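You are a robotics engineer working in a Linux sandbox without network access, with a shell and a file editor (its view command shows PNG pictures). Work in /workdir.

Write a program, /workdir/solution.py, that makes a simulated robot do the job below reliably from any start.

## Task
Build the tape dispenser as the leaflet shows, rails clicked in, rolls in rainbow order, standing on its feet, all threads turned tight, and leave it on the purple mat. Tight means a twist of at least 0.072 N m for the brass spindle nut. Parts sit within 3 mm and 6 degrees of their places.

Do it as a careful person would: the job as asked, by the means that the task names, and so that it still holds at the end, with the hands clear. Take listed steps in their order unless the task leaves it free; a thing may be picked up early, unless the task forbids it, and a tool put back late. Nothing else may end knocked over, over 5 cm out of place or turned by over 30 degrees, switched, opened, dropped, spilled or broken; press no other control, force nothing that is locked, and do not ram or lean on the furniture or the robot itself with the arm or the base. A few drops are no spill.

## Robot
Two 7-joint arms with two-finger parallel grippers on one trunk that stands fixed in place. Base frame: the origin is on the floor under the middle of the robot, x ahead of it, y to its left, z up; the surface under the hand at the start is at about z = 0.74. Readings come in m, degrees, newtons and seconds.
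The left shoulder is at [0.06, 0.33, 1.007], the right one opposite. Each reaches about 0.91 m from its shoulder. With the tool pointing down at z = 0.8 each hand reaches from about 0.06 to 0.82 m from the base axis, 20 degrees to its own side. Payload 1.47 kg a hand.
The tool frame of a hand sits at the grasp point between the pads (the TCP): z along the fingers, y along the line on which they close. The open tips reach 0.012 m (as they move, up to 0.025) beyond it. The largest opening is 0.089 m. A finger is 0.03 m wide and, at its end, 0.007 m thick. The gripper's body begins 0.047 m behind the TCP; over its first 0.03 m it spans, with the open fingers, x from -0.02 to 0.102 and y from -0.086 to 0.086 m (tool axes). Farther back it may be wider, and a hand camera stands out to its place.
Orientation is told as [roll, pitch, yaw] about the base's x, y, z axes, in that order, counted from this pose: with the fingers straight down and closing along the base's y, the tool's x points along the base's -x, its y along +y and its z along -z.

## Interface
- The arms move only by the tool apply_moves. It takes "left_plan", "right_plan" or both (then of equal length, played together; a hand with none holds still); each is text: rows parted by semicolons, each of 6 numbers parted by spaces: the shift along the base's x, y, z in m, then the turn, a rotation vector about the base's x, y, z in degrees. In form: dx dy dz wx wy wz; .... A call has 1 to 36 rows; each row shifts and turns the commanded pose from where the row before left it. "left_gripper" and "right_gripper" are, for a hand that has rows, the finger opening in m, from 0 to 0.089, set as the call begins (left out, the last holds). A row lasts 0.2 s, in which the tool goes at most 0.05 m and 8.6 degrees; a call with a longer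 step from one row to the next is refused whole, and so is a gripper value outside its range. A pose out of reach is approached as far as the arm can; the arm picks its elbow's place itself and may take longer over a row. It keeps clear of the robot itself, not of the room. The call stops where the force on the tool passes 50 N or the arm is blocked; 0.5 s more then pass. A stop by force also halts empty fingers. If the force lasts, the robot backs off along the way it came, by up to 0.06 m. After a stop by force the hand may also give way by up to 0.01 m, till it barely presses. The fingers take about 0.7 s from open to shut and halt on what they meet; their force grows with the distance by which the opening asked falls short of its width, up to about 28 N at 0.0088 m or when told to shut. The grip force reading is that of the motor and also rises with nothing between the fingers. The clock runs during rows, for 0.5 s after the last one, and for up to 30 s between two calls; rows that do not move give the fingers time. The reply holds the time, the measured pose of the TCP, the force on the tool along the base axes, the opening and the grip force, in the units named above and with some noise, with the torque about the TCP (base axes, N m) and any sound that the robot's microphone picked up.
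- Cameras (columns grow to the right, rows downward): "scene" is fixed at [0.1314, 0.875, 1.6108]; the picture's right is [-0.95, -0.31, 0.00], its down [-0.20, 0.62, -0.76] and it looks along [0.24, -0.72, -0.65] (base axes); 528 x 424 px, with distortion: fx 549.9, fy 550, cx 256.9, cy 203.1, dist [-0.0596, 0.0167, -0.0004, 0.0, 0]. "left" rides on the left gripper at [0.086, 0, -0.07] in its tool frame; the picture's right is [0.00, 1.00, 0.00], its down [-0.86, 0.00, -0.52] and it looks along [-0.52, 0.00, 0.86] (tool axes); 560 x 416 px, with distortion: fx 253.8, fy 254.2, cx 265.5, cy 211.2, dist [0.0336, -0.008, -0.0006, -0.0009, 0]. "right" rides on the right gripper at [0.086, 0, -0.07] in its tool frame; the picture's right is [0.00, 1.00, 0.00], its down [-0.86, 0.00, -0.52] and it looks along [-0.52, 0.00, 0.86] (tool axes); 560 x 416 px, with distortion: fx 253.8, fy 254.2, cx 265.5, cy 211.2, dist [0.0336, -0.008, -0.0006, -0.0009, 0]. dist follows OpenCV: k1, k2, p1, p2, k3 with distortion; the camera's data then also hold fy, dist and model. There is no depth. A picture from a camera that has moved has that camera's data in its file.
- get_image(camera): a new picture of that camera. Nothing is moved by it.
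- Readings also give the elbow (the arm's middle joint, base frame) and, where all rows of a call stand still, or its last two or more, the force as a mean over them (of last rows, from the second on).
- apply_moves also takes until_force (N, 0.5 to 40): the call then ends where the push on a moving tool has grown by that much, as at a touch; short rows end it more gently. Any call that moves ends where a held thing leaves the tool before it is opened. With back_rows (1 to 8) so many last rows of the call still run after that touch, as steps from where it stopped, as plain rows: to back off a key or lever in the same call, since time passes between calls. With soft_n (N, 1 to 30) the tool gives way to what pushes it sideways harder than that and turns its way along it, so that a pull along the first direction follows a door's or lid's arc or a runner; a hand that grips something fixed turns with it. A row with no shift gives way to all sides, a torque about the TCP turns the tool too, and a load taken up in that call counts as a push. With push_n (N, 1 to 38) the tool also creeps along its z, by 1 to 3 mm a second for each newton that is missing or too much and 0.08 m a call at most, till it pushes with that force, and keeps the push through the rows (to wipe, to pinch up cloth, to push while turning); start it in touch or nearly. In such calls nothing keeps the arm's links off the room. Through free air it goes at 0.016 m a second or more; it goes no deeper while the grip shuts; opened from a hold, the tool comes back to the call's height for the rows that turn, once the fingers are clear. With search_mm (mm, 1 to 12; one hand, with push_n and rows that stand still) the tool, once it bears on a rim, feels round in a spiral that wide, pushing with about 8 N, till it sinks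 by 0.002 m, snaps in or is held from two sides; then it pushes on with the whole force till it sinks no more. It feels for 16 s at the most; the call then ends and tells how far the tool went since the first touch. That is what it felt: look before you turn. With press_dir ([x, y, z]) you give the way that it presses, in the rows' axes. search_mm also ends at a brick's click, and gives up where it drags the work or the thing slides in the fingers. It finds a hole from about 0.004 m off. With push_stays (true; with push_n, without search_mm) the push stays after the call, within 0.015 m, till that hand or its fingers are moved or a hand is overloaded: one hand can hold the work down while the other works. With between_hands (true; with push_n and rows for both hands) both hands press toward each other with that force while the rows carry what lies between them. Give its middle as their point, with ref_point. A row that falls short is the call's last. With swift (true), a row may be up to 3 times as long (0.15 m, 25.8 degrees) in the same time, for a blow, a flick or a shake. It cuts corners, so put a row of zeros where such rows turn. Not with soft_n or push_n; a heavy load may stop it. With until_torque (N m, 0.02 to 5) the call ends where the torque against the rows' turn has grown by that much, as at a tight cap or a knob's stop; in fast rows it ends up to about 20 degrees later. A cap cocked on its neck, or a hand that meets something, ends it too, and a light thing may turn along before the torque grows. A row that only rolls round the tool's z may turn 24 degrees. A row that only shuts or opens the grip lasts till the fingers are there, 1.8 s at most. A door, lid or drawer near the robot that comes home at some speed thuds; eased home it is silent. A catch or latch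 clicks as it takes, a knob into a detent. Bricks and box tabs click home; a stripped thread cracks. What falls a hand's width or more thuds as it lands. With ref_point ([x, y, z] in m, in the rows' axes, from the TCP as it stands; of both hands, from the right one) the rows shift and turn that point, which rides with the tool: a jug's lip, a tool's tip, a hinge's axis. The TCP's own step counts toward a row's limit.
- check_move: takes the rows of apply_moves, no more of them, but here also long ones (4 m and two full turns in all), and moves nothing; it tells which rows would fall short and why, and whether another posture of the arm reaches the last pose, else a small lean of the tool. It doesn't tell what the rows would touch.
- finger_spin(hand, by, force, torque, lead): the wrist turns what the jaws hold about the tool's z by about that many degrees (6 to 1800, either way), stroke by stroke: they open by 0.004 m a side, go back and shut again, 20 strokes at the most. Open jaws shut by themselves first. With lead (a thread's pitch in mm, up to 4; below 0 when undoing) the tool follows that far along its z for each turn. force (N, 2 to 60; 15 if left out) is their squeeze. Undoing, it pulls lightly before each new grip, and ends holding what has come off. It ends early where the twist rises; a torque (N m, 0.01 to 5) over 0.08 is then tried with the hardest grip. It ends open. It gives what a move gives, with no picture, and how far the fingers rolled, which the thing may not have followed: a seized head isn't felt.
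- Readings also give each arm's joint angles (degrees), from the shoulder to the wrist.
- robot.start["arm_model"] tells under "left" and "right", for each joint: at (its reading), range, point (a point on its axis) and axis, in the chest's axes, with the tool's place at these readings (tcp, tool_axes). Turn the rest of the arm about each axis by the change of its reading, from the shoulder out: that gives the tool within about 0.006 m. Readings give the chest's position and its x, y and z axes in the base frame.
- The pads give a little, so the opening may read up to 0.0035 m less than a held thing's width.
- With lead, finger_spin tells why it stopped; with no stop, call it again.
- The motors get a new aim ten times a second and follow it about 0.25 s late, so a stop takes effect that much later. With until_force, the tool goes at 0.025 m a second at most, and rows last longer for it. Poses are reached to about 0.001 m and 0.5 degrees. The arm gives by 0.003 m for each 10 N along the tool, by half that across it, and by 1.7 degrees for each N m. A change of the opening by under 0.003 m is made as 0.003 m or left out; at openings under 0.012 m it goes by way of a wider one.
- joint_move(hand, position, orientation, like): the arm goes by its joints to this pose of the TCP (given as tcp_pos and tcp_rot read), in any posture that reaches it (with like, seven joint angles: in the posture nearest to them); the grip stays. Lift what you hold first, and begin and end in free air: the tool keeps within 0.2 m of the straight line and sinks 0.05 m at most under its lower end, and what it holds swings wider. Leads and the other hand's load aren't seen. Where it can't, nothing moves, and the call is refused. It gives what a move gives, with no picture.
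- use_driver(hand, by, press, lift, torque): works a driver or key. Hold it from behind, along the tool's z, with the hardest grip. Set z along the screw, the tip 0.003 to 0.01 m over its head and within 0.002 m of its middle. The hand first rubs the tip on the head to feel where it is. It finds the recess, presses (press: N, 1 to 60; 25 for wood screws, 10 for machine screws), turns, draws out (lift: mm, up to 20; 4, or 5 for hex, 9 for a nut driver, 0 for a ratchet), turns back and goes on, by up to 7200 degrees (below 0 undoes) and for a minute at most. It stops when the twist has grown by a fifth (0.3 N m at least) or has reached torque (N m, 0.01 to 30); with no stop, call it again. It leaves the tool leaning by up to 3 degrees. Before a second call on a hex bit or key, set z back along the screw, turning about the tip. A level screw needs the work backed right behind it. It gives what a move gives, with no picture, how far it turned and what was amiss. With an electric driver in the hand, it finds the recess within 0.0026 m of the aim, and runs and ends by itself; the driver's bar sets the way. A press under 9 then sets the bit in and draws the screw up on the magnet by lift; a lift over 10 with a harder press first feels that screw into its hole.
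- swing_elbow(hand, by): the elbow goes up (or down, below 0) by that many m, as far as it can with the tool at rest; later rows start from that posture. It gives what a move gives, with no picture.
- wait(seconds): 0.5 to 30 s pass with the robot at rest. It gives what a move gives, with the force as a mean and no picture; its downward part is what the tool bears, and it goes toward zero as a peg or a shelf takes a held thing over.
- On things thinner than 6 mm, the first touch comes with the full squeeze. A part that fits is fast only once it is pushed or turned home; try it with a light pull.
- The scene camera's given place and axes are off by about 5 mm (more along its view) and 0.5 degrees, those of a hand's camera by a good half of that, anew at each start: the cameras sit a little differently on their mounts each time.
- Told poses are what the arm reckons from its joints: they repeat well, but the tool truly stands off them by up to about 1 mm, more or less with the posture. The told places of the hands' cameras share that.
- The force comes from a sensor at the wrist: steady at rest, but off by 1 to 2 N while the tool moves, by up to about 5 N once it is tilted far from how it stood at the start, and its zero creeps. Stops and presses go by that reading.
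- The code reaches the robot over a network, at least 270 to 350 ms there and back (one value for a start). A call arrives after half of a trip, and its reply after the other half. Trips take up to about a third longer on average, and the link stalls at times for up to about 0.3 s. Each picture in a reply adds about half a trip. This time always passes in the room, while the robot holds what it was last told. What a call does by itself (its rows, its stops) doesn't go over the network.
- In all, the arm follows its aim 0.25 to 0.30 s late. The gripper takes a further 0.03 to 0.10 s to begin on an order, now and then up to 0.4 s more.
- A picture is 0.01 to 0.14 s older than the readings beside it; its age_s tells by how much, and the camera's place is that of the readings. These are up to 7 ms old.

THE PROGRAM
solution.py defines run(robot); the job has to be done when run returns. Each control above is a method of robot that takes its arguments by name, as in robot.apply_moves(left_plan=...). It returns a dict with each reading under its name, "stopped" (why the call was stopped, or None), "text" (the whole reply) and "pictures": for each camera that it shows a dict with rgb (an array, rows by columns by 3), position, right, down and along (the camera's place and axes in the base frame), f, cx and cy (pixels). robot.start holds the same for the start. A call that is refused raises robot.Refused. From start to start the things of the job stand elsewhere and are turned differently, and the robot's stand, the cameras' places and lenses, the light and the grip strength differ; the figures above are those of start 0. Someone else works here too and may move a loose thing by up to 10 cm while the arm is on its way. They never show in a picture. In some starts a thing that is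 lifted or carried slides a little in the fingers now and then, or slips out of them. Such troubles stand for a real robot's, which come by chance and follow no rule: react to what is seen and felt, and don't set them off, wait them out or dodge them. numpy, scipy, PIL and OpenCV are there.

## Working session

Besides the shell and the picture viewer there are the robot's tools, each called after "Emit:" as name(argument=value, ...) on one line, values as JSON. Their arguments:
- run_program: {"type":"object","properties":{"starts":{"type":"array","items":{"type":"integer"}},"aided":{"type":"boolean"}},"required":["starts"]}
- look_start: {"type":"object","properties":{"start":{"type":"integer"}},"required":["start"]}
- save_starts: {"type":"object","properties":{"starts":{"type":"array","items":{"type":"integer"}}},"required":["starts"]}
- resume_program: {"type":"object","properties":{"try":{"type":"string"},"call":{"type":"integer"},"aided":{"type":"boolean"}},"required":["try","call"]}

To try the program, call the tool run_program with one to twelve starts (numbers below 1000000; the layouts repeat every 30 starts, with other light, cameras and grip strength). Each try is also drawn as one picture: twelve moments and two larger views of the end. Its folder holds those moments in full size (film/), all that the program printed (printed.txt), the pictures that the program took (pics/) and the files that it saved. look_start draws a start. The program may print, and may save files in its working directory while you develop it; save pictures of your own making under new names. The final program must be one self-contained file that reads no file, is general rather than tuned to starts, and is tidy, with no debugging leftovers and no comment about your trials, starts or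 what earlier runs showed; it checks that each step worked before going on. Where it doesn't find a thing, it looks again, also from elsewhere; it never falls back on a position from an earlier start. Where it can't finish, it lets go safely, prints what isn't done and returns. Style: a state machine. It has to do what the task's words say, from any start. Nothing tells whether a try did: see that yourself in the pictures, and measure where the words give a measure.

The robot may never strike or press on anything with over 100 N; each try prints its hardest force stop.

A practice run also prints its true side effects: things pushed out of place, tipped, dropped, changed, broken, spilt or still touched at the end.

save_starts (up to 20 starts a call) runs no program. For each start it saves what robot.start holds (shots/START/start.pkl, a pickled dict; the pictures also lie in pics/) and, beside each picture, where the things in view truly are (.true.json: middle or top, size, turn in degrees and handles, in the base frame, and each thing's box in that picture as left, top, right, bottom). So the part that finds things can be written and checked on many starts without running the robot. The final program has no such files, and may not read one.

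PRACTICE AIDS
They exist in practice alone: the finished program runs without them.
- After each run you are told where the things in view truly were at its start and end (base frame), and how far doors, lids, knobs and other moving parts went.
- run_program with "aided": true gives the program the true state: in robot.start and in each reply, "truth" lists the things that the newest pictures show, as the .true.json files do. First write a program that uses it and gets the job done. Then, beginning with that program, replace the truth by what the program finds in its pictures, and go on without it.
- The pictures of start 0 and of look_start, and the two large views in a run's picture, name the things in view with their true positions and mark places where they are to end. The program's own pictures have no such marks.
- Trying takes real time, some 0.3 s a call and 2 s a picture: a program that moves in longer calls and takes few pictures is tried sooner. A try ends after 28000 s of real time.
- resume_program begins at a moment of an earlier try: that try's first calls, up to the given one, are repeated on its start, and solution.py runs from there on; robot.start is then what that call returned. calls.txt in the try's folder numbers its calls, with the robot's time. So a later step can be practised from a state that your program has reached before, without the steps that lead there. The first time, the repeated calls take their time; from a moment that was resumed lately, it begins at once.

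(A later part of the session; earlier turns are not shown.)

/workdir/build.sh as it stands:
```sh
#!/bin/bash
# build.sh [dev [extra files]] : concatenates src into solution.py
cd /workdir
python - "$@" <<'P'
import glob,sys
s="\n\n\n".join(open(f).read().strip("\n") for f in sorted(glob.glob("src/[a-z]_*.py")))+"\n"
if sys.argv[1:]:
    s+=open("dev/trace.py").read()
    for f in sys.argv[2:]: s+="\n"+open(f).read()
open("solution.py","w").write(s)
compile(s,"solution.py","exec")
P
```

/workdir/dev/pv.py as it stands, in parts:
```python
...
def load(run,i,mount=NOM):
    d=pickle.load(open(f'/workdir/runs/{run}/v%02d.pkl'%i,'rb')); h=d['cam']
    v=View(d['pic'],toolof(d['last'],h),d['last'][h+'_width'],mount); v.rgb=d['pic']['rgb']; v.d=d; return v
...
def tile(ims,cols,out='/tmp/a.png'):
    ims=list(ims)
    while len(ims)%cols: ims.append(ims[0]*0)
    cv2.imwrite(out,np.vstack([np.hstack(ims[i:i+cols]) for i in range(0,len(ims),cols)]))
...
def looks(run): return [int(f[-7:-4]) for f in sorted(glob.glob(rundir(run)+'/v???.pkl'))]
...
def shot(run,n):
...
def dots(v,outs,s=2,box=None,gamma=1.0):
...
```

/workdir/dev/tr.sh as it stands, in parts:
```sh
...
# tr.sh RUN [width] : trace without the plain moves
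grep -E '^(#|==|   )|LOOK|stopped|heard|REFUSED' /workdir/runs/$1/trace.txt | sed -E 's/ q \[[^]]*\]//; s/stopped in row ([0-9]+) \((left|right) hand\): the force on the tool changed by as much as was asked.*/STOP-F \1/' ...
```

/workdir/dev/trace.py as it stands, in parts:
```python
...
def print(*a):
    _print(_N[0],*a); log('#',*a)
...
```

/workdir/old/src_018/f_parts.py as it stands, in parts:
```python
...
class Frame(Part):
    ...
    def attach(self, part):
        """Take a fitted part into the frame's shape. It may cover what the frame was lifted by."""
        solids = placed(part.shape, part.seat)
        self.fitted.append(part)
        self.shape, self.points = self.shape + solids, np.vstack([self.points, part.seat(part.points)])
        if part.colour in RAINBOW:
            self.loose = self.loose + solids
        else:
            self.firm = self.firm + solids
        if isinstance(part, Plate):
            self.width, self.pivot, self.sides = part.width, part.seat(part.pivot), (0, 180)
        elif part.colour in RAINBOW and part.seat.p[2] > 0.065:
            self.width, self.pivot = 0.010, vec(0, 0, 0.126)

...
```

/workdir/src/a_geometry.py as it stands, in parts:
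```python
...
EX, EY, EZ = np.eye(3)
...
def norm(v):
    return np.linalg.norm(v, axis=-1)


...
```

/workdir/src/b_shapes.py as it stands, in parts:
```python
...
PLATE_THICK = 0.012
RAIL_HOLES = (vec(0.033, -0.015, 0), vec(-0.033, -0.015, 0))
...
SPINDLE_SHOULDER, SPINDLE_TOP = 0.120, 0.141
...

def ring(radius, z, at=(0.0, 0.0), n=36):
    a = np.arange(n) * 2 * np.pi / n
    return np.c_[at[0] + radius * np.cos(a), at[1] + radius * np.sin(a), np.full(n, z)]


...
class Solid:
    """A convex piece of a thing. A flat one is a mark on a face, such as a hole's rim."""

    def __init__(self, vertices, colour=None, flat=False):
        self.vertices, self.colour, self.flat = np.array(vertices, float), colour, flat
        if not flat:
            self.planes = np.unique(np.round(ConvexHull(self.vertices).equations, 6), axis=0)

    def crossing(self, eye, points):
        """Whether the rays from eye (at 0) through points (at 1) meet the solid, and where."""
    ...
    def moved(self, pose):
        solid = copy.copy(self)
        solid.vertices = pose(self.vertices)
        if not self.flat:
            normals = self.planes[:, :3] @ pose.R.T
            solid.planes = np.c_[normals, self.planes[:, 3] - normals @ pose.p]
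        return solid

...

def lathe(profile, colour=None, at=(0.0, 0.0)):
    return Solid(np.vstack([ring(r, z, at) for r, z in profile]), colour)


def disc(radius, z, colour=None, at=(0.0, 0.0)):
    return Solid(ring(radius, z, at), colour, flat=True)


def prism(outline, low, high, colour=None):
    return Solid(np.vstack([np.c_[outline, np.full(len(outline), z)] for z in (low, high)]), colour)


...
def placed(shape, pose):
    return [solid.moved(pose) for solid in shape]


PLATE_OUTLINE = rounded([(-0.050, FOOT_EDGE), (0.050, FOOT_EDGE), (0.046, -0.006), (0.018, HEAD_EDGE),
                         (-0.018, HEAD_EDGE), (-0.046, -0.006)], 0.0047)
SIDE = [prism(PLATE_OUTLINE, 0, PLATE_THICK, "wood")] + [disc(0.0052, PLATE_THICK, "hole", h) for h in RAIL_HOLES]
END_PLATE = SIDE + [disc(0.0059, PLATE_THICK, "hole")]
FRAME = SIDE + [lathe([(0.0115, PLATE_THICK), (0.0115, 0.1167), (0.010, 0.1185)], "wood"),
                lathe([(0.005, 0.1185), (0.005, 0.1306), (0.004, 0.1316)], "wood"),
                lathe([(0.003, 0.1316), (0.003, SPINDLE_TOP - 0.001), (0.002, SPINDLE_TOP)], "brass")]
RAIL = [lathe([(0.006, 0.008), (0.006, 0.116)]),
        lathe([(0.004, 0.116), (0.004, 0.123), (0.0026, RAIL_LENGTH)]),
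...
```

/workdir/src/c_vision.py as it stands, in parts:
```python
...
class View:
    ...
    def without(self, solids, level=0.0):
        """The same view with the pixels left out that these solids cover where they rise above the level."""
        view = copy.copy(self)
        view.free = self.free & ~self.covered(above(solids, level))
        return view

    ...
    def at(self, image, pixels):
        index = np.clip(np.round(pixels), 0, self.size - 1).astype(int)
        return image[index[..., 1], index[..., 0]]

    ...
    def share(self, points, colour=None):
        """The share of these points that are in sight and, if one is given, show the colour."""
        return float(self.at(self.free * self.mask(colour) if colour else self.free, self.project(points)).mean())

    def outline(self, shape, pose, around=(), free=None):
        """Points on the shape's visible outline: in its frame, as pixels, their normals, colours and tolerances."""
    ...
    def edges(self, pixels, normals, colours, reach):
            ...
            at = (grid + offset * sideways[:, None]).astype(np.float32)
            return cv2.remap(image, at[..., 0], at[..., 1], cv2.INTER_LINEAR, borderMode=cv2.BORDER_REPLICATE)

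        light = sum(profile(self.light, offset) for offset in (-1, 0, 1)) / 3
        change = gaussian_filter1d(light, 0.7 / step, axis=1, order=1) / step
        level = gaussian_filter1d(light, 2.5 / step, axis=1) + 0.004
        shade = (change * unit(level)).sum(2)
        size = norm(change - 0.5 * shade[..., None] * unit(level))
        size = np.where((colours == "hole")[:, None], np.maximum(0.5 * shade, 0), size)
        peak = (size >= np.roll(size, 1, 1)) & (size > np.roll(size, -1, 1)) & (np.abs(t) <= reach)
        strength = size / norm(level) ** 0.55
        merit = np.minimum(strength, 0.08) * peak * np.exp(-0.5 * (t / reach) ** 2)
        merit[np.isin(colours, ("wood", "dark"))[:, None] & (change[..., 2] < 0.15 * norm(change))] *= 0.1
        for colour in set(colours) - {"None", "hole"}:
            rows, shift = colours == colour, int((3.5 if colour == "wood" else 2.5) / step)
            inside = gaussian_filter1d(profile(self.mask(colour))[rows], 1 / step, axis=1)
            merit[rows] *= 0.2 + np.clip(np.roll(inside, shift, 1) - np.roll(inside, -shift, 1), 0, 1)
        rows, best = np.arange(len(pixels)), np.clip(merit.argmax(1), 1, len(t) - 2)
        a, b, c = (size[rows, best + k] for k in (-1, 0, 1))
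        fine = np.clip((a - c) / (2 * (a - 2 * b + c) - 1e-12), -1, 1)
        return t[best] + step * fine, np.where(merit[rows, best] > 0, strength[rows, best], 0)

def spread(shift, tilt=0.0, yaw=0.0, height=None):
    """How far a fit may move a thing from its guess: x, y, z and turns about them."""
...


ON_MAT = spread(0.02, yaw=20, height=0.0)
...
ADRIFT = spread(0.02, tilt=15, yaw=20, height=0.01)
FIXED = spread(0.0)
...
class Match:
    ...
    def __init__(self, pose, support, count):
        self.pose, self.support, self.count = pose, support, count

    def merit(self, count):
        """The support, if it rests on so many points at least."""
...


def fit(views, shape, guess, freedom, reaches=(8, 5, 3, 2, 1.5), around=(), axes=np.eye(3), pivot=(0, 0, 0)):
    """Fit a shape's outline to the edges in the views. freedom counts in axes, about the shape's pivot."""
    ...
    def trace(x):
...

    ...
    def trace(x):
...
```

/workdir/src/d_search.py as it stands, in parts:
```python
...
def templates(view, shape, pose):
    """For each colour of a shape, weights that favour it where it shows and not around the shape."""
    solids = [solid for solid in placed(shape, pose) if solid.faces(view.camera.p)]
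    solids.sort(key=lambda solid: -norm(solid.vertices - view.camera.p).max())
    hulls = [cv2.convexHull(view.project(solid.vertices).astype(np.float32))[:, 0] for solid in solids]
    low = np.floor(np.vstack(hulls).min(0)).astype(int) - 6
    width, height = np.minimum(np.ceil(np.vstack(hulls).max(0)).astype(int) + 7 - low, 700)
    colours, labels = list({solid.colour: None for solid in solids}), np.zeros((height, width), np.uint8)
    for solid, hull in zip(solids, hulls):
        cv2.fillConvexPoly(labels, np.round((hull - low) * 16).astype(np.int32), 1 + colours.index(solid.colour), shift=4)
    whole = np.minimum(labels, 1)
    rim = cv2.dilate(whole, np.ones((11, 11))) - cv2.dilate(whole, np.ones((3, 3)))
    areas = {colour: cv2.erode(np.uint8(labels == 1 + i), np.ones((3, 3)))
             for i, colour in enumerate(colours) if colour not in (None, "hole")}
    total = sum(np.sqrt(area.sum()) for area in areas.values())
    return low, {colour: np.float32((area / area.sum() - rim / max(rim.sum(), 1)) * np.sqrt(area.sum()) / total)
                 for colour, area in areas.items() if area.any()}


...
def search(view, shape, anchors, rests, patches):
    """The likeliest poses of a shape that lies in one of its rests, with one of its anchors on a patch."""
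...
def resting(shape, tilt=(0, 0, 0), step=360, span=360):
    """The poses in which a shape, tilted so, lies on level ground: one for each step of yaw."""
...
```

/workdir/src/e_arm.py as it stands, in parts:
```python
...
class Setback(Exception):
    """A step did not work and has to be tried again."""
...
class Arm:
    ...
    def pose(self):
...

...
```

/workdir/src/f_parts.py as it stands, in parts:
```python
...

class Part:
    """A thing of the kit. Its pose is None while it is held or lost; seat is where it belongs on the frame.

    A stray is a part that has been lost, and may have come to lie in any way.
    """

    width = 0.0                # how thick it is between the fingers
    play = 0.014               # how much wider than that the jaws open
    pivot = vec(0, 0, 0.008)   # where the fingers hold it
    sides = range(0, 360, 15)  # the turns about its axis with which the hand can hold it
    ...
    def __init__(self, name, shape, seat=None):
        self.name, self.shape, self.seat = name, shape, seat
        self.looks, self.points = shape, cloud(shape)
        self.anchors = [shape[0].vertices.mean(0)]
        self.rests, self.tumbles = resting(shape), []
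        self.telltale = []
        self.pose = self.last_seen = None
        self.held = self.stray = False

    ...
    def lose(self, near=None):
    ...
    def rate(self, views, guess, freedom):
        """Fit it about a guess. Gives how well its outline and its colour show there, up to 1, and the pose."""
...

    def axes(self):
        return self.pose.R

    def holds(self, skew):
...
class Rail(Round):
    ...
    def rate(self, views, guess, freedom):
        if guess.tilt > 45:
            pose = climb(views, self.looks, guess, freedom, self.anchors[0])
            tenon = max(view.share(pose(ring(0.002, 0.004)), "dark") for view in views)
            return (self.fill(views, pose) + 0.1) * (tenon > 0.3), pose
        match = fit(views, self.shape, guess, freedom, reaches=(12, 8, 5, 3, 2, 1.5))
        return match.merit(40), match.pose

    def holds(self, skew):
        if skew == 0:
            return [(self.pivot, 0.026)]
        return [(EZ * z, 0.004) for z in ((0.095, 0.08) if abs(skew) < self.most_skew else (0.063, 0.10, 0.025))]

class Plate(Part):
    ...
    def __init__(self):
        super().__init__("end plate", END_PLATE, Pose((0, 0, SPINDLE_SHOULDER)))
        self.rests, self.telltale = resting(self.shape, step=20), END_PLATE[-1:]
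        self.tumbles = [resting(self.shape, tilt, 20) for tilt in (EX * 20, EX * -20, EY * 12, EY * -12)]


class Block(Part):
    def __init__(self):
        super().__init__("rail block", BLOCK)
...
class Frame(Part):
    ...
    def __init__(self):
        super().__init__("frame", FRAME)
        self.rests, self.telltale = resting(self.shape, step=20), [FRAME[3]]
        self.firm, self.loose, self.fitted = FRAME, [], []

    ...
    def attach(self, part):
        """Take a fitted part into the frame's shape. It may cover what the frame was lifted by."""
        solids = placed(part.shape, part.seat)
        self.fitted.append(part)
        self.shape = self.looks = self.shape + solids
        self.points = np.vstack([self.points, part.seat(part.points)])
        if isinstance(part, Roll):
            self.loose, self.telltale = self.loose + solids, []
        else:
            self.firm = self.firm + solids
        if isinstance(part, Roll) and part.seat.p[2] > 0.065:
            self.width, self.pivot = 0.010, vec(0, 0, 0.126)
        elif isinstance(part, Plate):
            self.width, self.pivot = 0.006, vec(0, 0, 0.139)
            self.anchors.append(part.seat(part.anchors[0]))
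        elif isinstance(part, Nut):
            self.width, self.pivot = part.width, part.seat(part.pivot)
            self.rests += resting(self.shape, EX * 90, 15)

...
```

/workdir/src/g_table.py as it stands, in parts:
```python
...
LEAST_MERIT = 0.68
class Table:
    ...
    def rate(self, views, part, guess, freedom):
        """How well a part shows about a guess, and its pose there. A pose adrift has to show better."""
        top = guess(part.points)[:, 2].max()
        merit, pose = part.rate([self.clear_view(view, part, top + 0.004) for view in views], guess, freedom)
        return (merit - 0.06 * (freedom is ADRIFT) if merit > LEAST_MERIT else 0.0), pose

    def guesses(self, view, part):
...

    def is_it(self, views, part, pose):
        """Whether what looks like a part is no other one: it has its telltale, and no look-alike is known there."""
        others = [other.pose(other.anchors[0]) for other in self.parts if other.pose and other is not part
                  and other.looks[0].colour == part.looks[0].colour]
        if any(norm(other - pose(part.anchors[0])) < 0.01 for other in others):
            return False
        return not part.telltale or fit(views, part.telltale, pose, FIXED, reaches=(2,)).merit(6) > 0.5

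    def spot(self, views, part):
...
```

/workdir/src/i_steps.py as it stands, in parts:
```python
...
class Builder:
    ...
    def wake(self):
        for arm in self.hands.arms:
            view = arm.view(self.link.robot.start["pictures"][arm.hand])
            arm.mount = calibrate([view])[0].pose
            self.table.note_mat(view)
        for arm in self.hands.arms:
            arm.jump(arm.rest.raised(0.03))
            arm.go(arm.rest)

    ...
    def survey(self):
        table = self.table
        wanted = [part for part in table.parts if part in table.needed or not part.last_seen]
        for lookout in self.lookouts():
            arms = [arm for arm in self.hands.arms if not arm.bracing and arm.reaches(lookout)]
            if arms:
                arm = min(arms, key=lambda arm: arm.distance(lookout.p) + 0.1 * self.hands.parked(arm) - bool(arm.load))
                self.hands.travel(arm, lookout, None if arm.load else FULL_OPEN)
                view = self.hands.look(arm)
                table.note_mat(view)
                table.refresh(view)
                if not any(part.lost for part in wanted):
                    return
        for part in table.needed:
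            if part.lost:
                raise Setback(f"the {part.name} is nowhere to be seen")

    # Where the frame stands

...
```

View /tmp/a.png

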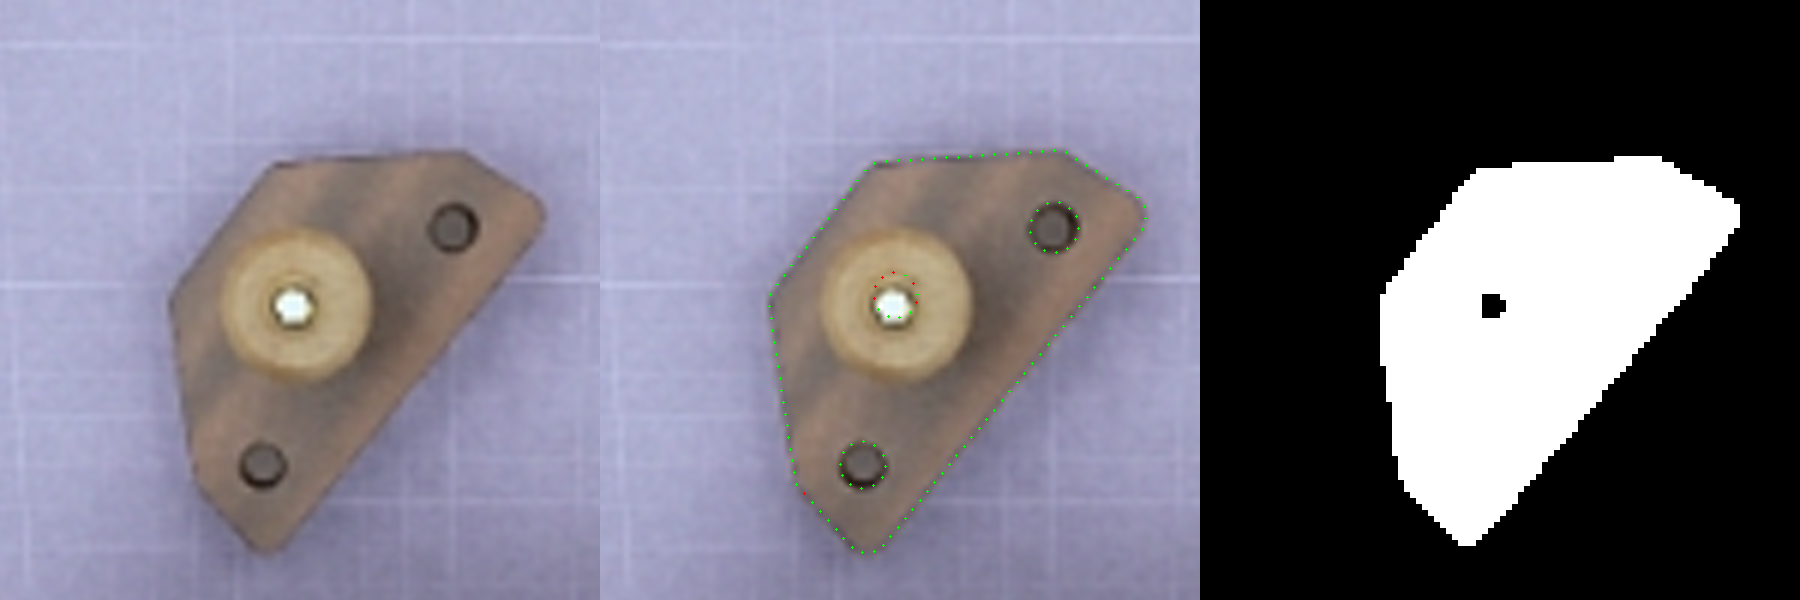

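```bash
cd /workdir && python - <<'P'
def sub(f,*pairs):
    s=open('src/'+f).read()
    for a,b in pairs:
        assert a in s,(f,a)
        s=s.replace(a,b)
    open('src/'+f,'w').write(s)
sub('b_shapes.py',
('''SIDE = [prism(PLATE_OUTLINE, 0, PLATE_THICK, "wood")] + [disc(0.0052, PLATE_THICK, "hole", h) for h in RAIL_HOLES]
END_PLATE = SIDE + [disc(0.0059, PLATE_THICK, "hole")]
FRAME = SIDE + [lathe([(0.0115, PLATE_THICK), (0.0115, 0.1167), (0.010, 0.1185)], "wood"),
                lathe([(0.005, 0.1185), (0.005, 0.1306), (0.004, 0.1316)], "wood"),
                lathe([(0.003, 0.1316), (0.003, SPINDLE_TOP - 0.001), (0.002, SPINDLE_TOP)], "brass")]
''','''SPINDLE_PROFILE = [(0.0115, PLATE_THICK), (0.0115, 0.1167), (0.010, 0.1185)]
SPINDLE = [lathe(SPINDLE_PROFILE)]
PLATE = [prism(PLATE_OUTLINE, 0, PLATE_THICK, "wood")]
FRAME = PLATE + [lathe(SPINDLE_PROFILE, "wood"),
                 lathe([(0.005, 0.1185), (0.005, 0.1306), (0.004, 0.1316)], "wood"),
                 lathe([(0.003, 0.1316), (0.003, SPINDLE_TOP - 0.001), (0.002, SPINDLE_TOP)], "brass")]
'''),
('''def ring(radius, z, at=(0.0, 0.0), n=36):
    a = np.arange(n) * 2 * np.pi / n
    return np.c_[at[0] + radius * np.cos(a), at[1] + radius * np.sin(a), np.full(n, z)]''','''def ring(radius, z, n=36):
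    a = np.arange(n) * 2 * np.pi / n
    return np.c_[radius * np.cos(a), radius * np.sin(a), np.full(n, z)]'''),
('''def lathe(profile, colour=None, at=(0.0, 0.0)):
    return Solid(np.vstack([ring(r, z, at) for r, z in profile]), colour)''','''def lathe(profile, colour=None):
    return Solid(np.vstack([ring(r, z) for r, z in profile]), colour)'''),
('''def disc(radius, z, colour=None, at=(0.0, 0.0)):
    return Solid(ring(radius, z, at), colour, flat=True)''','''def disc(radius, z, colour=None):
    return Solid(ring(radius, z), colour, flat=True)'''),
("such as a hole's rim","such as a rim"))
sub('c_vision.py',
('''        size = np.where((colours == "hole")[:, None], np.maximum(0.5 * shade, 0), size)
''',''),('set(colours) - {"None", "hole"}','set(colours) - {"None"}'))
sub('d_search.py',('if colour not in (None, "hole")}','if colour}'))
sub('f_parts.py',
('''        self.telltale = []
        self.pose''','''        self.pose'''),
('''    def axes(self):
        return self.pose.R
''','''    def is_unmistakable(self, views, pose):
        return True

    def axes(self):
        return self.pose.R
'''),
('''class Part:
''','''def spindle_shows(views, pose):
    """Whether a spindle stands on a plate, which is all that tells the bare frame from the end plate."""
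    return fit(views, SPINDLE, pose, spread(0.001), reaches=(2,)).merit(6) > 0.55


class Part:
'''),
('"end plate", END_PLATE','"end plate", PLATE'),
('self.rests, self.telltale = resting(self.shape, step=20), END_PLATE[-1:]','self.rests = resting(self.shape, step=20)'),
('''EY * 12, EY * -12)]
''','''EY * 12, EY * -12)]

    def is_unmistakable(self, views, pose):
        return not spindle_shows(views, pose)
'''),
('self.rests, self.telltale = resting(self.shape, step=20), [FRAME[3]]','self.rests = resting(self.shape, step=20)'),
('''        return match.merit(40), match.pose

    def attach''','''        return match.merit(40), match.pose

    def is_unmistakable(self, views, pose):
        return bool(self.loose) or spindle_shows(views, pose)

    def attach'''),
('self.loose, self.telltale = self.loose + solids, []','self.loose = self.loose + solids'))
sub('g_table.py',
('''        """Whether what looks like a part is no other one: it has its telltale, and no look-alike is known there."""''','''        """Whether what looks like a part is no other one of its colour."""'''),
('''        if any(norm(other - pose(part.anchors[0])) < 0.01 for other in others):
            return False
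        return not part.telltale or fit(views, part.telltale, pose, FIXED, reaches=(2,)).merit(6) > 0.5
''','''        return all(norm(other - pose(part.anchors[0])) > 0.01 for other in others) and part.is_unmistakable(views, pose)
'''))
P
grep -n "FIXED\|telltale\|END_PLATE" src/*.py
cat > /tmp/u6.py <<'P'
exec(open('/tmp/u2.py').read())
# spindle test on frame and plate in all looks before the rolls
for R in ('021_start1','018_start6','018_start15','018_start11','018_start1','020_start2','020_start7','020_start16'):
    out=[]
    for n in looks(R)[:12]:
        try: v=shot(R,n)
        except Exception as e: continue
        t=v.table
        if t.frame.loose: break
        if v.load: v=v.without(placed(v.load.shape,v.tool@v.grip))
        s=''
        for p in(t.frame,t.plate):
            g=p.pose or (p.last_seen if not p.held else None)
            if g and v.share(g(p.points))>0.6:
                m,q=t.rate([v],p,g,ON_MAT); f=fit([v],SPINDLE,q,spread(0.001),reaches=(2,))
                s+=' %s%.2f:%.2f'%(p.name[0],m,f.merit(6))
        out.append(s)
    print(R,'|'.join(out))
P
python /tmp/u6.py; python /tmp/u2.py "end plate,nut,first rail,second rail" 021_start1 018_start6 018_start15 | cut -c1-230
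```

```text
src/c_vision.py:184:FIXED = spread(0.0)
src/c_vision.py:239:    freedom = np.r_[MOUNT_SPREAD, FIXED if shape is None else spread(0.01, yaw=5, height=0.003)]
021_start1 | f0.96:0.79 e0.90:0.51| f0.92:0.52 e0.97:0.23| f0.93:0.89| f0.89:0.90 e0.98:0.27| f0.95:0.72 e0.97:0.23| f0.86:0.79| f0.84:0.91| f0.87:0.84 e0.89:0.23| f0.99:0.92 e0.79:0.30||
018_start6 | f0.97:0.86| f0.95:0.93| f0.91:0.78 e0.89:0.00| e0.81:0.40| e0.98:0.35|| e0.91:0.21| f0.91:0.90 e0.91:0.34|| f0.85:0.90 e0.98:0.25| f0.91:0.72 e0.97:0.38
018_start15 || e0.83:0.23|| f0.98:0.86 e0.95:0.26| e0.89:0.48|| f0.98:0.84| f1.00:0.86 e0.82:0.19| f0.93:0.87 e0.97:0.29|| f0.92:0.91
018_start11 | f0.97:0.96| e0.89:0.17|| f0.86:0.88 e0.97:0.17| e0.92:0.18|| f0.91:0.84 e0.90:0.22| f0.93:0.94 e1.00:0.21|| f0.93:0.95| f0.97:0.87 e0.92:0.29
018_start1 | e0.87:0.93| f0.79:0.25 e0.86:0.77| f0.75:0.37 e0.86:0.87| f0.73:0.32 e0.85:0.73| f0.74:0.26 e0.86:0.80| f0.77:0.31 e0.87:0.77
020_start2  f0.97:0.94 e0.87:0.39| f0.98:0.86 e0.92:0.25| f0.99:0.91| e0.95:0.10| f0.96:0.85|||||| e0.84:0.11| e0.85:0.06
020_start7  f0.99:0.93 e0.88:0.24| f0.95:0.80 e0.96:0.29| f1.00:0.81 e0.82:0.00| e0.87:0.12| f0.98:0.81|||||| e0.77:0.08| e0.87:0.02
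020_start16  f0.98:0.91| f0.94:0.79 e0.99:0.31| f1.00:0.96 e0.97:0.00| f0.99:0.96| f0.97:0.86|||||| e0.99:0.20| e0.91:0.19
_start1 39 first rail pre err [ 0.4 -0.1  0.6] t | 0.99 err [ 0.4 -0.4  0.1] tilt 0/0.2 | 0.99 err [ 0.4 -0.3 -0. ] tilt 0/0.3 | frame 1.00 err [ 0.4 -0.5 -0.5] t
_start1 53 second rail pre err [-0.2  0.1  0. ] t | 0.99 err [-0.2  0.1 -0.1] tilt 0/0.2 | 0.99 err [ 0.2 -0.  -0.6] tilt 0/0.4 | frame 0.96 err [ 0.2 -0.6 -0.5] t
_start1 206 end plate pre err [ 0.3  0.4 -0.2] t | 0.99 err [ 0.6  0.2 -0.2] tilt 0/0.1 yaw -40.0/-39.7 | 0.99 err [ 0.7  0.2 -0.1] tilt 0/0.2 yaw -40.0/-39.8 | frame 0.78 err [-0.3  0.4 -0.5] t
_start1 237 nut pre err [-0.9  0.4  0.2] t | 1.00 err [-0.8  0.4  0.3] tilt 0/0.1 | 1.00 err [-1.4  0.4  0.8] tilt 0/1.1 | frame 0.87 err [-1.  -0.  -0.5] t
_start6 21 first rail pre err [0.1 0.4 0.2] tilt | 0.99 err [0.6 0.4 0.2] tilt 1/0.7 | 0.99 err [0.6 0.4 0.1] tilt 1/0.8 | frame 1.00 err [ 0.2  0.1 -0.9] t
_start6 38 second rail pre err [-0.6  0.1 -0.2] t | 0.99 err [-0.8  0.1 -0.1] tilt 0/0.2 | 0.99 err [-0.7  0.2 -0.3] tilt 0/0.3 | frame 0.93 err [-0.7 -0.5 -0.9] t
_start6 180 end plate pre err [-0.5  0.  -0.6] t | 0.99 err [-0.4  0.1 -0.5] tilt 0/0.2 yaw -2.0/-2.4 | 1.00 err [-0.4  0.1 -0.6] tilt 0/0.2 yaw -2.0/-2.4 | frame 0.80 err [-0.3  0.  -0.5] t
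_start6 211 nut pre err [-0.4 -0.4 -0.4] t | 0.90 err [-0.5 -0.3 -0.6] tilt 0/0.2 | 0.94 err [-1.2 -0.3  0.1] tilt 0/1.2 | frame 0.75 err [-0.4 -0.9 -0.5] t
_start15 50 first rail pre err [ 0.8 -0.9 -0.4] t | 0.96 err [ 0.9 -0.9 -0.2] tilt 0/0.3 | 0.96 err [ 0.9 -0.9 -0.2] tilt 0/0.3 | frame 0.99 err [ 0.8 -0.4 -0.6] t
_start15 65 second rail pre err [ 0.7  0.1 -0.2] t | 0.94 err [ 0.8  0.2 -0.3] tilt 0/0.2 | 0.99 err [ 1.6  0.1 -1.3] tilt 0/0.9 | frame 0.94 err [ 0.5 -0.3 -0.6] t
_start15 208 end plate pre err [-0.3 -0.1 -0.3] t | 0.98 err [ 0.1 -0.4 -0.2] tilt 0/0.1 yaw -35.0/-34.7 | 0.98 err [ 0.2 -0.4 -0.1] tilt 0/0.1 yaw -35.0/-34.7 | frame 0.81 err [ 0.   0.1 -0.2] t
_start15 263 nut pre err [-0.2 -0.3  0. ] t | 1.00 err [-0.3 -0.2 -0. ] tilt 0/0.1 | 1.00 err [-0.6  0.   0.4] tilt 0/0.4 | frame 0.77 err [ 0.1 -0.5 -0.2] t
```

```bash
cd /workdir && cat > /tmp/u7.py <<'P'
exec(open('/tmp/u2.py').read())
ims=[]
for R,n in(('018_start6',211),('018_start15',263),('021_start1',206),('021_start1',224)):
    v=shot(R,n); t=v.table; f=t.frame
    w=v.without(placed(v.load.shape,v.tool@v.grip)) if v.load else v
    m,p=f.rate([w],f.pose,ON_MAT); print(m)
    ims.append(dots(w,[w.outline(f.firm,p,placed(f.loose,p))],2,(60,0,480,330),0.8))
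tile(ims,2)
P
python /tmp/u7.py
```

```text
0.7513812154696132
0.7650273224043715
0.7807486631016043
0.8519269776876268
```

View /tmp/a.png

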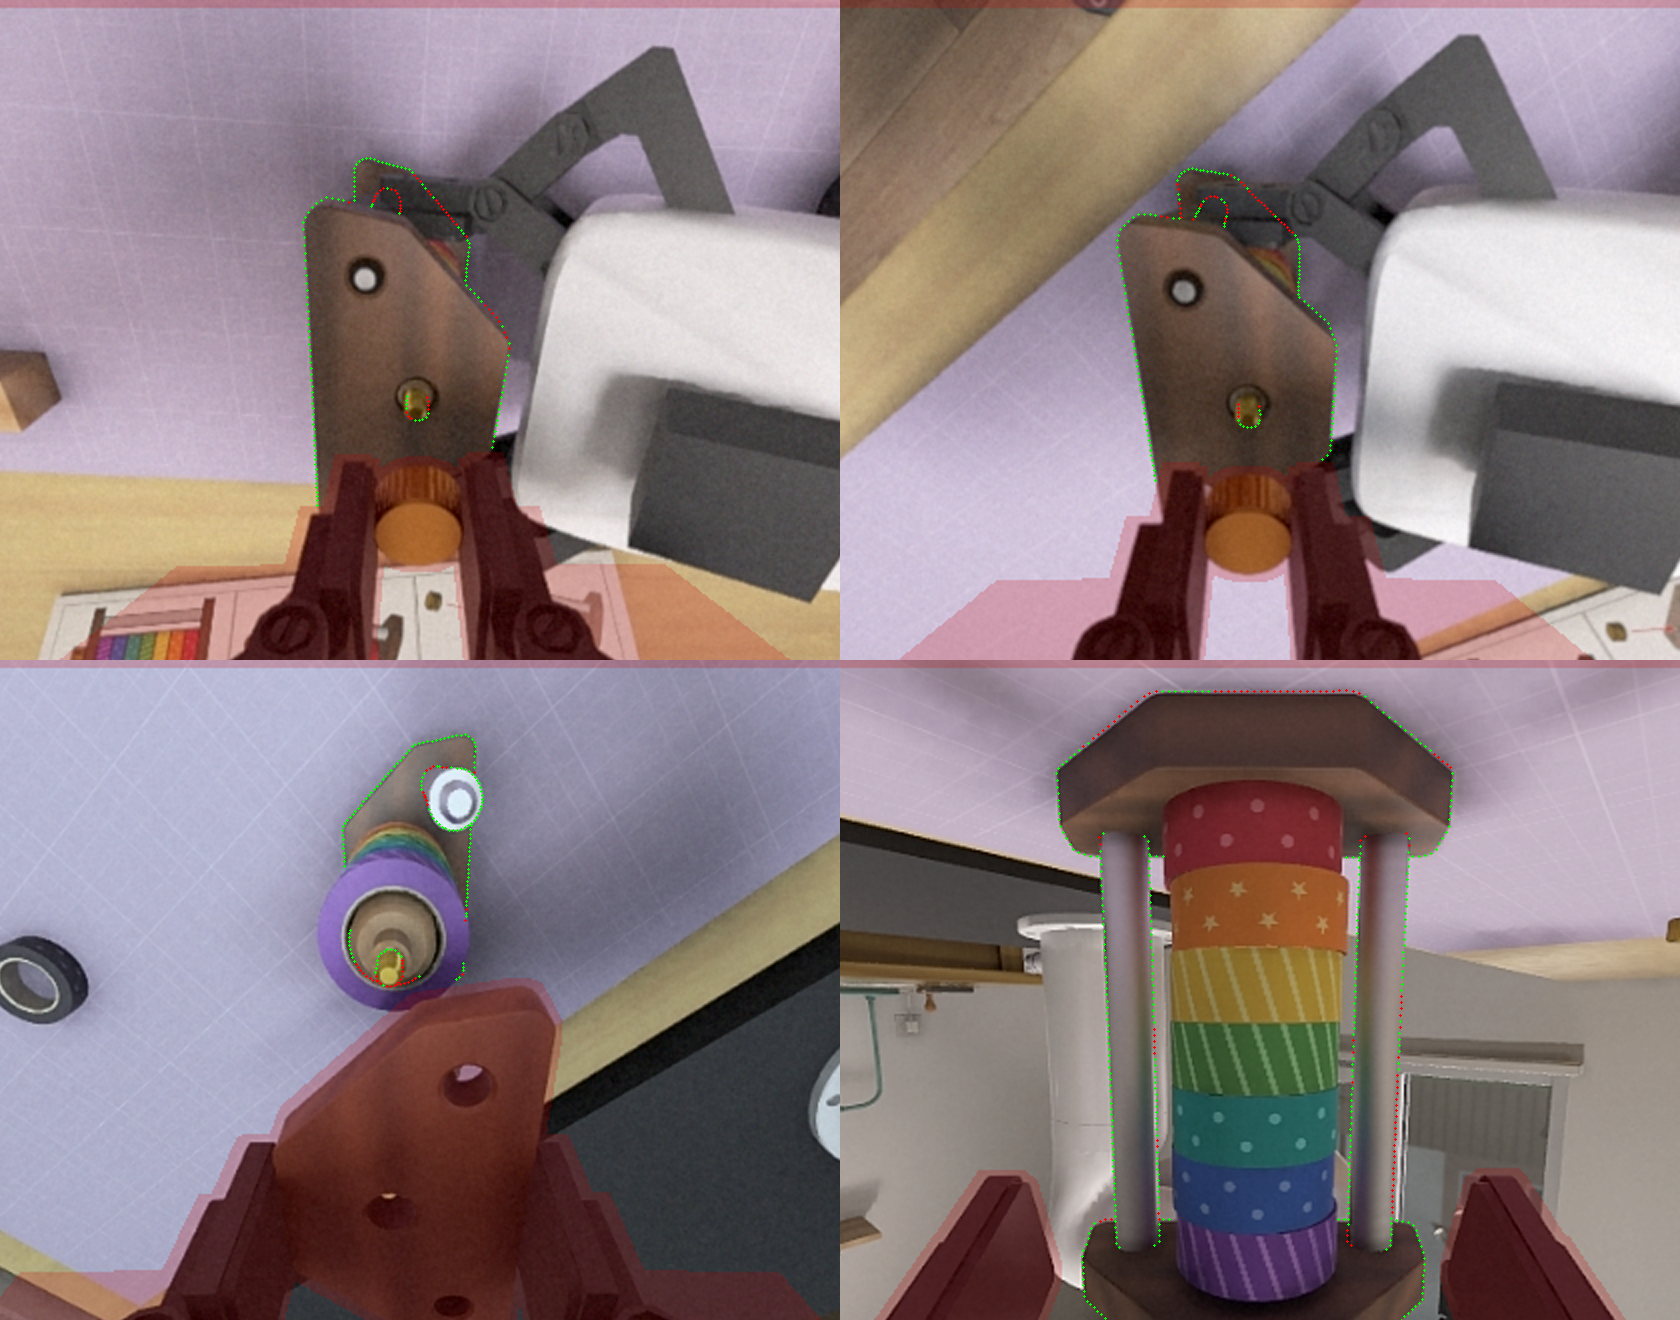

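```bash
cd /workdir && cat > dev/sub.py <<'P'
def sub(f,*pairs):
    s=open('/workdir/src/'+f).read()
    for a,b in pairs:
        assert s.count(a)>=1,(f,a)
        s=s.replace(a,b)
    open('/workdir/src/'+f,'w').write(s)
P
python - <<'P'
exec(open('dev/sub.py').read())
sub('f_parts.py',
('''def spindle_shows(views, pose):
    """Whether a spindle stands on a plate, which is all that tells the bare frame from the end plate."""
    return fit(views, SPINDLE, pose, spread(0.001), reaches=(2,)).merit(6) > 0.55''','''def spindle_merit(views, pose):
    """How well a spindle shows on a plate, which is all that tells the bare frame from the end plate."""
    return fit(views, SPINDLE, pose, spread(0.001), reaches=(2,)).merit(6)'''),
('return not spindle_shows(views, pose)','return spindle_merit(views, pose) < 0.45'),
('or spindle_shows(views, pose)','or spindle_merit(views, pose) > 0.65'))
sub('g_table.py',
('''        """How well a part shows about a guess, and its pose there. A pose adrift has to show better."""''','''        """How well a part shows about a guess, and its pose there. Less will do for one that has not moved."""'''),
('''        return (merit - 0.06 * (freedom is ADRIFT) if merit > LEAST_MERIT else 0.0), pose
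''','''        unmoved = guess is part.pose and norm(pose.p - guess.p) < 0.004
        return (merit - 0.06 * (freedom is ADRIFT) if merit > LEAST_MERIT - 0.1 * unmoved else 0.0), pose
'''),
('''    def is_it(self, views, part, pose):
        """Whether what looks like a part is no other one of its colour."""
        others = [other.pose(other.anchors[0]) for other in self.parts if other.pose and other is not part
                  and other.looks[0].colour == part.looks[0].colour]
        return all(norm(other - pose(part.anchors[0])) > 0.01 for other in others) and part.is_unmistakable(views, pose)
''','''    def look_alikes(self, part):
        return [other for other in self.parts if other.pose and other is not part and other not in self.racked
                and other.looks[0].colour == part.looks[0].colour]

    def is_it(self, views, part, pose):
        """Whether what looks like a part is no other one."""
        gaps = [norm(other.pose(other.anchors[0]) - pose(part.anchors[0])) for other in self.look_alikes(part)]
        return min(gaps, default=1.0) > 0.01 and part.is_unmistakable(views, pose)
'''))
sub('i_steps.py',
('''            if part.lost:
                raise Setback(f"the {part.name} is nowhere''','''            if part.lost:
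                for other in table.look_alikes(part):
                    other.lose()
                raise Setback(f"the {part.name} is nowhere'''))
P
grep -n "SOCKETS" src/*.py; ./build.sh dev
```

```text
src/b_shapes.py:10:SOCKETS = (vec(0, 0.028, RAIL_SEAT), vec(0, -0.028, RAIL_SEAT))
src/g_table.py:14:        self.racked = dict(zip(self.rails, SOCKETS))
src/g_table.py:109:            guesses += [(self.block.pose @ Pose(socket), PERCHED) for socket in SOCKETS]
```

```bash
cd /workdir && python - <<'P'
exec(open('dev/sub.py').read())
sub('g_table.py',
('''        return [other for other in self.parts if other.pose and other is not part and other not in self.racked
                and other.looks[0].colour == part.looks[0].colour]''','''        return [other for other in self.parts
                if other.pose and other is not part and other.looks[0].colour == part.looks[0].colour]'''))
sub('i_steps.py',
('''                for other in table.look_alikes(part):
                    other.lose()''','''                for other in set(table.look_alikes(part)) - set(table.racked):
                    other.lose()'''))
P
./build.sh dev && cat > dev/sum.sh <<'P'
#!/bin/bash
# sum.sh RUNPREFIX : one-screen summary of anomalies
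for d in /workdir/runs/$1*; do python - $d <<'Q'
import re,sys
d=sys.argv[1]; L=open(d+'/trace.txt').read().split('\n'); print('##',d.split('/')[-1])
low=[]; last=''
for l in L:
    m=re.match(r'(\d+) ',l)
    if m: last=m.group(1)
    if l.startswith('# Set') or l.startswith('# Not') or 'REFUSED' in l or 'LOSE' in l or 'thud' in l or 'crack' in l: print(' ',last,l[:120] if 'heard' not in l else l[l.index('heard'):][:40])
    m=re.match(r'   settle (.*?) (True|False) ([\d. ]*?)\s*(?:raw ([\d.]+))? (moved \[(.*?)\])?',l)
    if m and m.group(2)=='True':
        mer=max(map(float,m.group(3).split() or [0])) if m.group(3).strip() else None
        e=re.search(r'err \[(.*?)\]',l); e=e and max(abs(float(x)) for x in e.group(1).split())
        mv=re.search(r'moved \[(.*?)\]',l); mv=mv and max(abs(float(x)) for x in mv.group(1).split())
        f=float(l.split('True')[1].split()[0])
        if (0<f<0.76) or (e and e>3.5) or (mv and mv>6): print(' ',last,l.strip()[:150])
    if l.startswith('   gauge'):
        e=re.search(r'err \[(.*?)\]',l); e=e and max(abs(float(x)) for x in e.group(1).split())
        v=re.findall(r'\[(.*?)\]',l); big=max(abs(float(x)) for x in (v[0]+' '+v[1]).split())
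        if big>1.4 or (e and e>1.5) or max(map(float,re.findall(r' (\d\.\d\d)',l)[:4]))<0.8: print(' ',last,l.strip()[:170])
    if l.startswith('   calibrate') and float(l.split()[1])<0.88: print(' ',last,l.strip())
    if 'stopped' in l and 'as much as was asked' not in l and 'torque grew' not in l and 'left the tool' not in l: print(' ',last,l[l.index('stopped'):][:160])
st=[(l.split()[1],int(l.split()[5][1:])) for l in L if l.startswith('==')]
print('  states',len(st),'dithers',[ (i) for i in [sum("'until_force'" in x and 'as much as' in x for x in seg.split('\n')) for seg in '\n'.join(L).split('\n== ') if seg.startswith('FIT')]], L[-2][:60], [l for l in L if l.startswith('==')][-1][-16:])
Q
done
P
chmod +x dev/sum.sh; dev/sum.sh 021
```

```text
## 021_start1
  87 # Setback: the orange roll slipped out of the fingers.
  167 gauge blue roll 0.59 0.87 0.87 0.87 168 [ 1.3  0.  -4. ] [ 0. -0. -0.] err [-0.5  0.3 -0.1] tilt 0/0.1
  206 gauge end plate 0.60 0.73 0.75 0.72 209 [-0.7  0.3  1.1] [ 0.1 -1.6  0.5] err [1.1 0.2 0.9] tilt 0/1.6 yaw -40.0/-40.2
  237 settle frame True 0.73 raw 0.73 moved [0.2 0.3 0. ] err [-1.  -0.  -0.5] tilt 0/0.0 yaw -41.0/-40.3
  states 45 dithers [0, 0, 0, 0, 0, 0, 0, 0, 0, 0, 3, 2] # Done: the dispenser stands on its feet on the mat.  294 t679 cpu 24
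```

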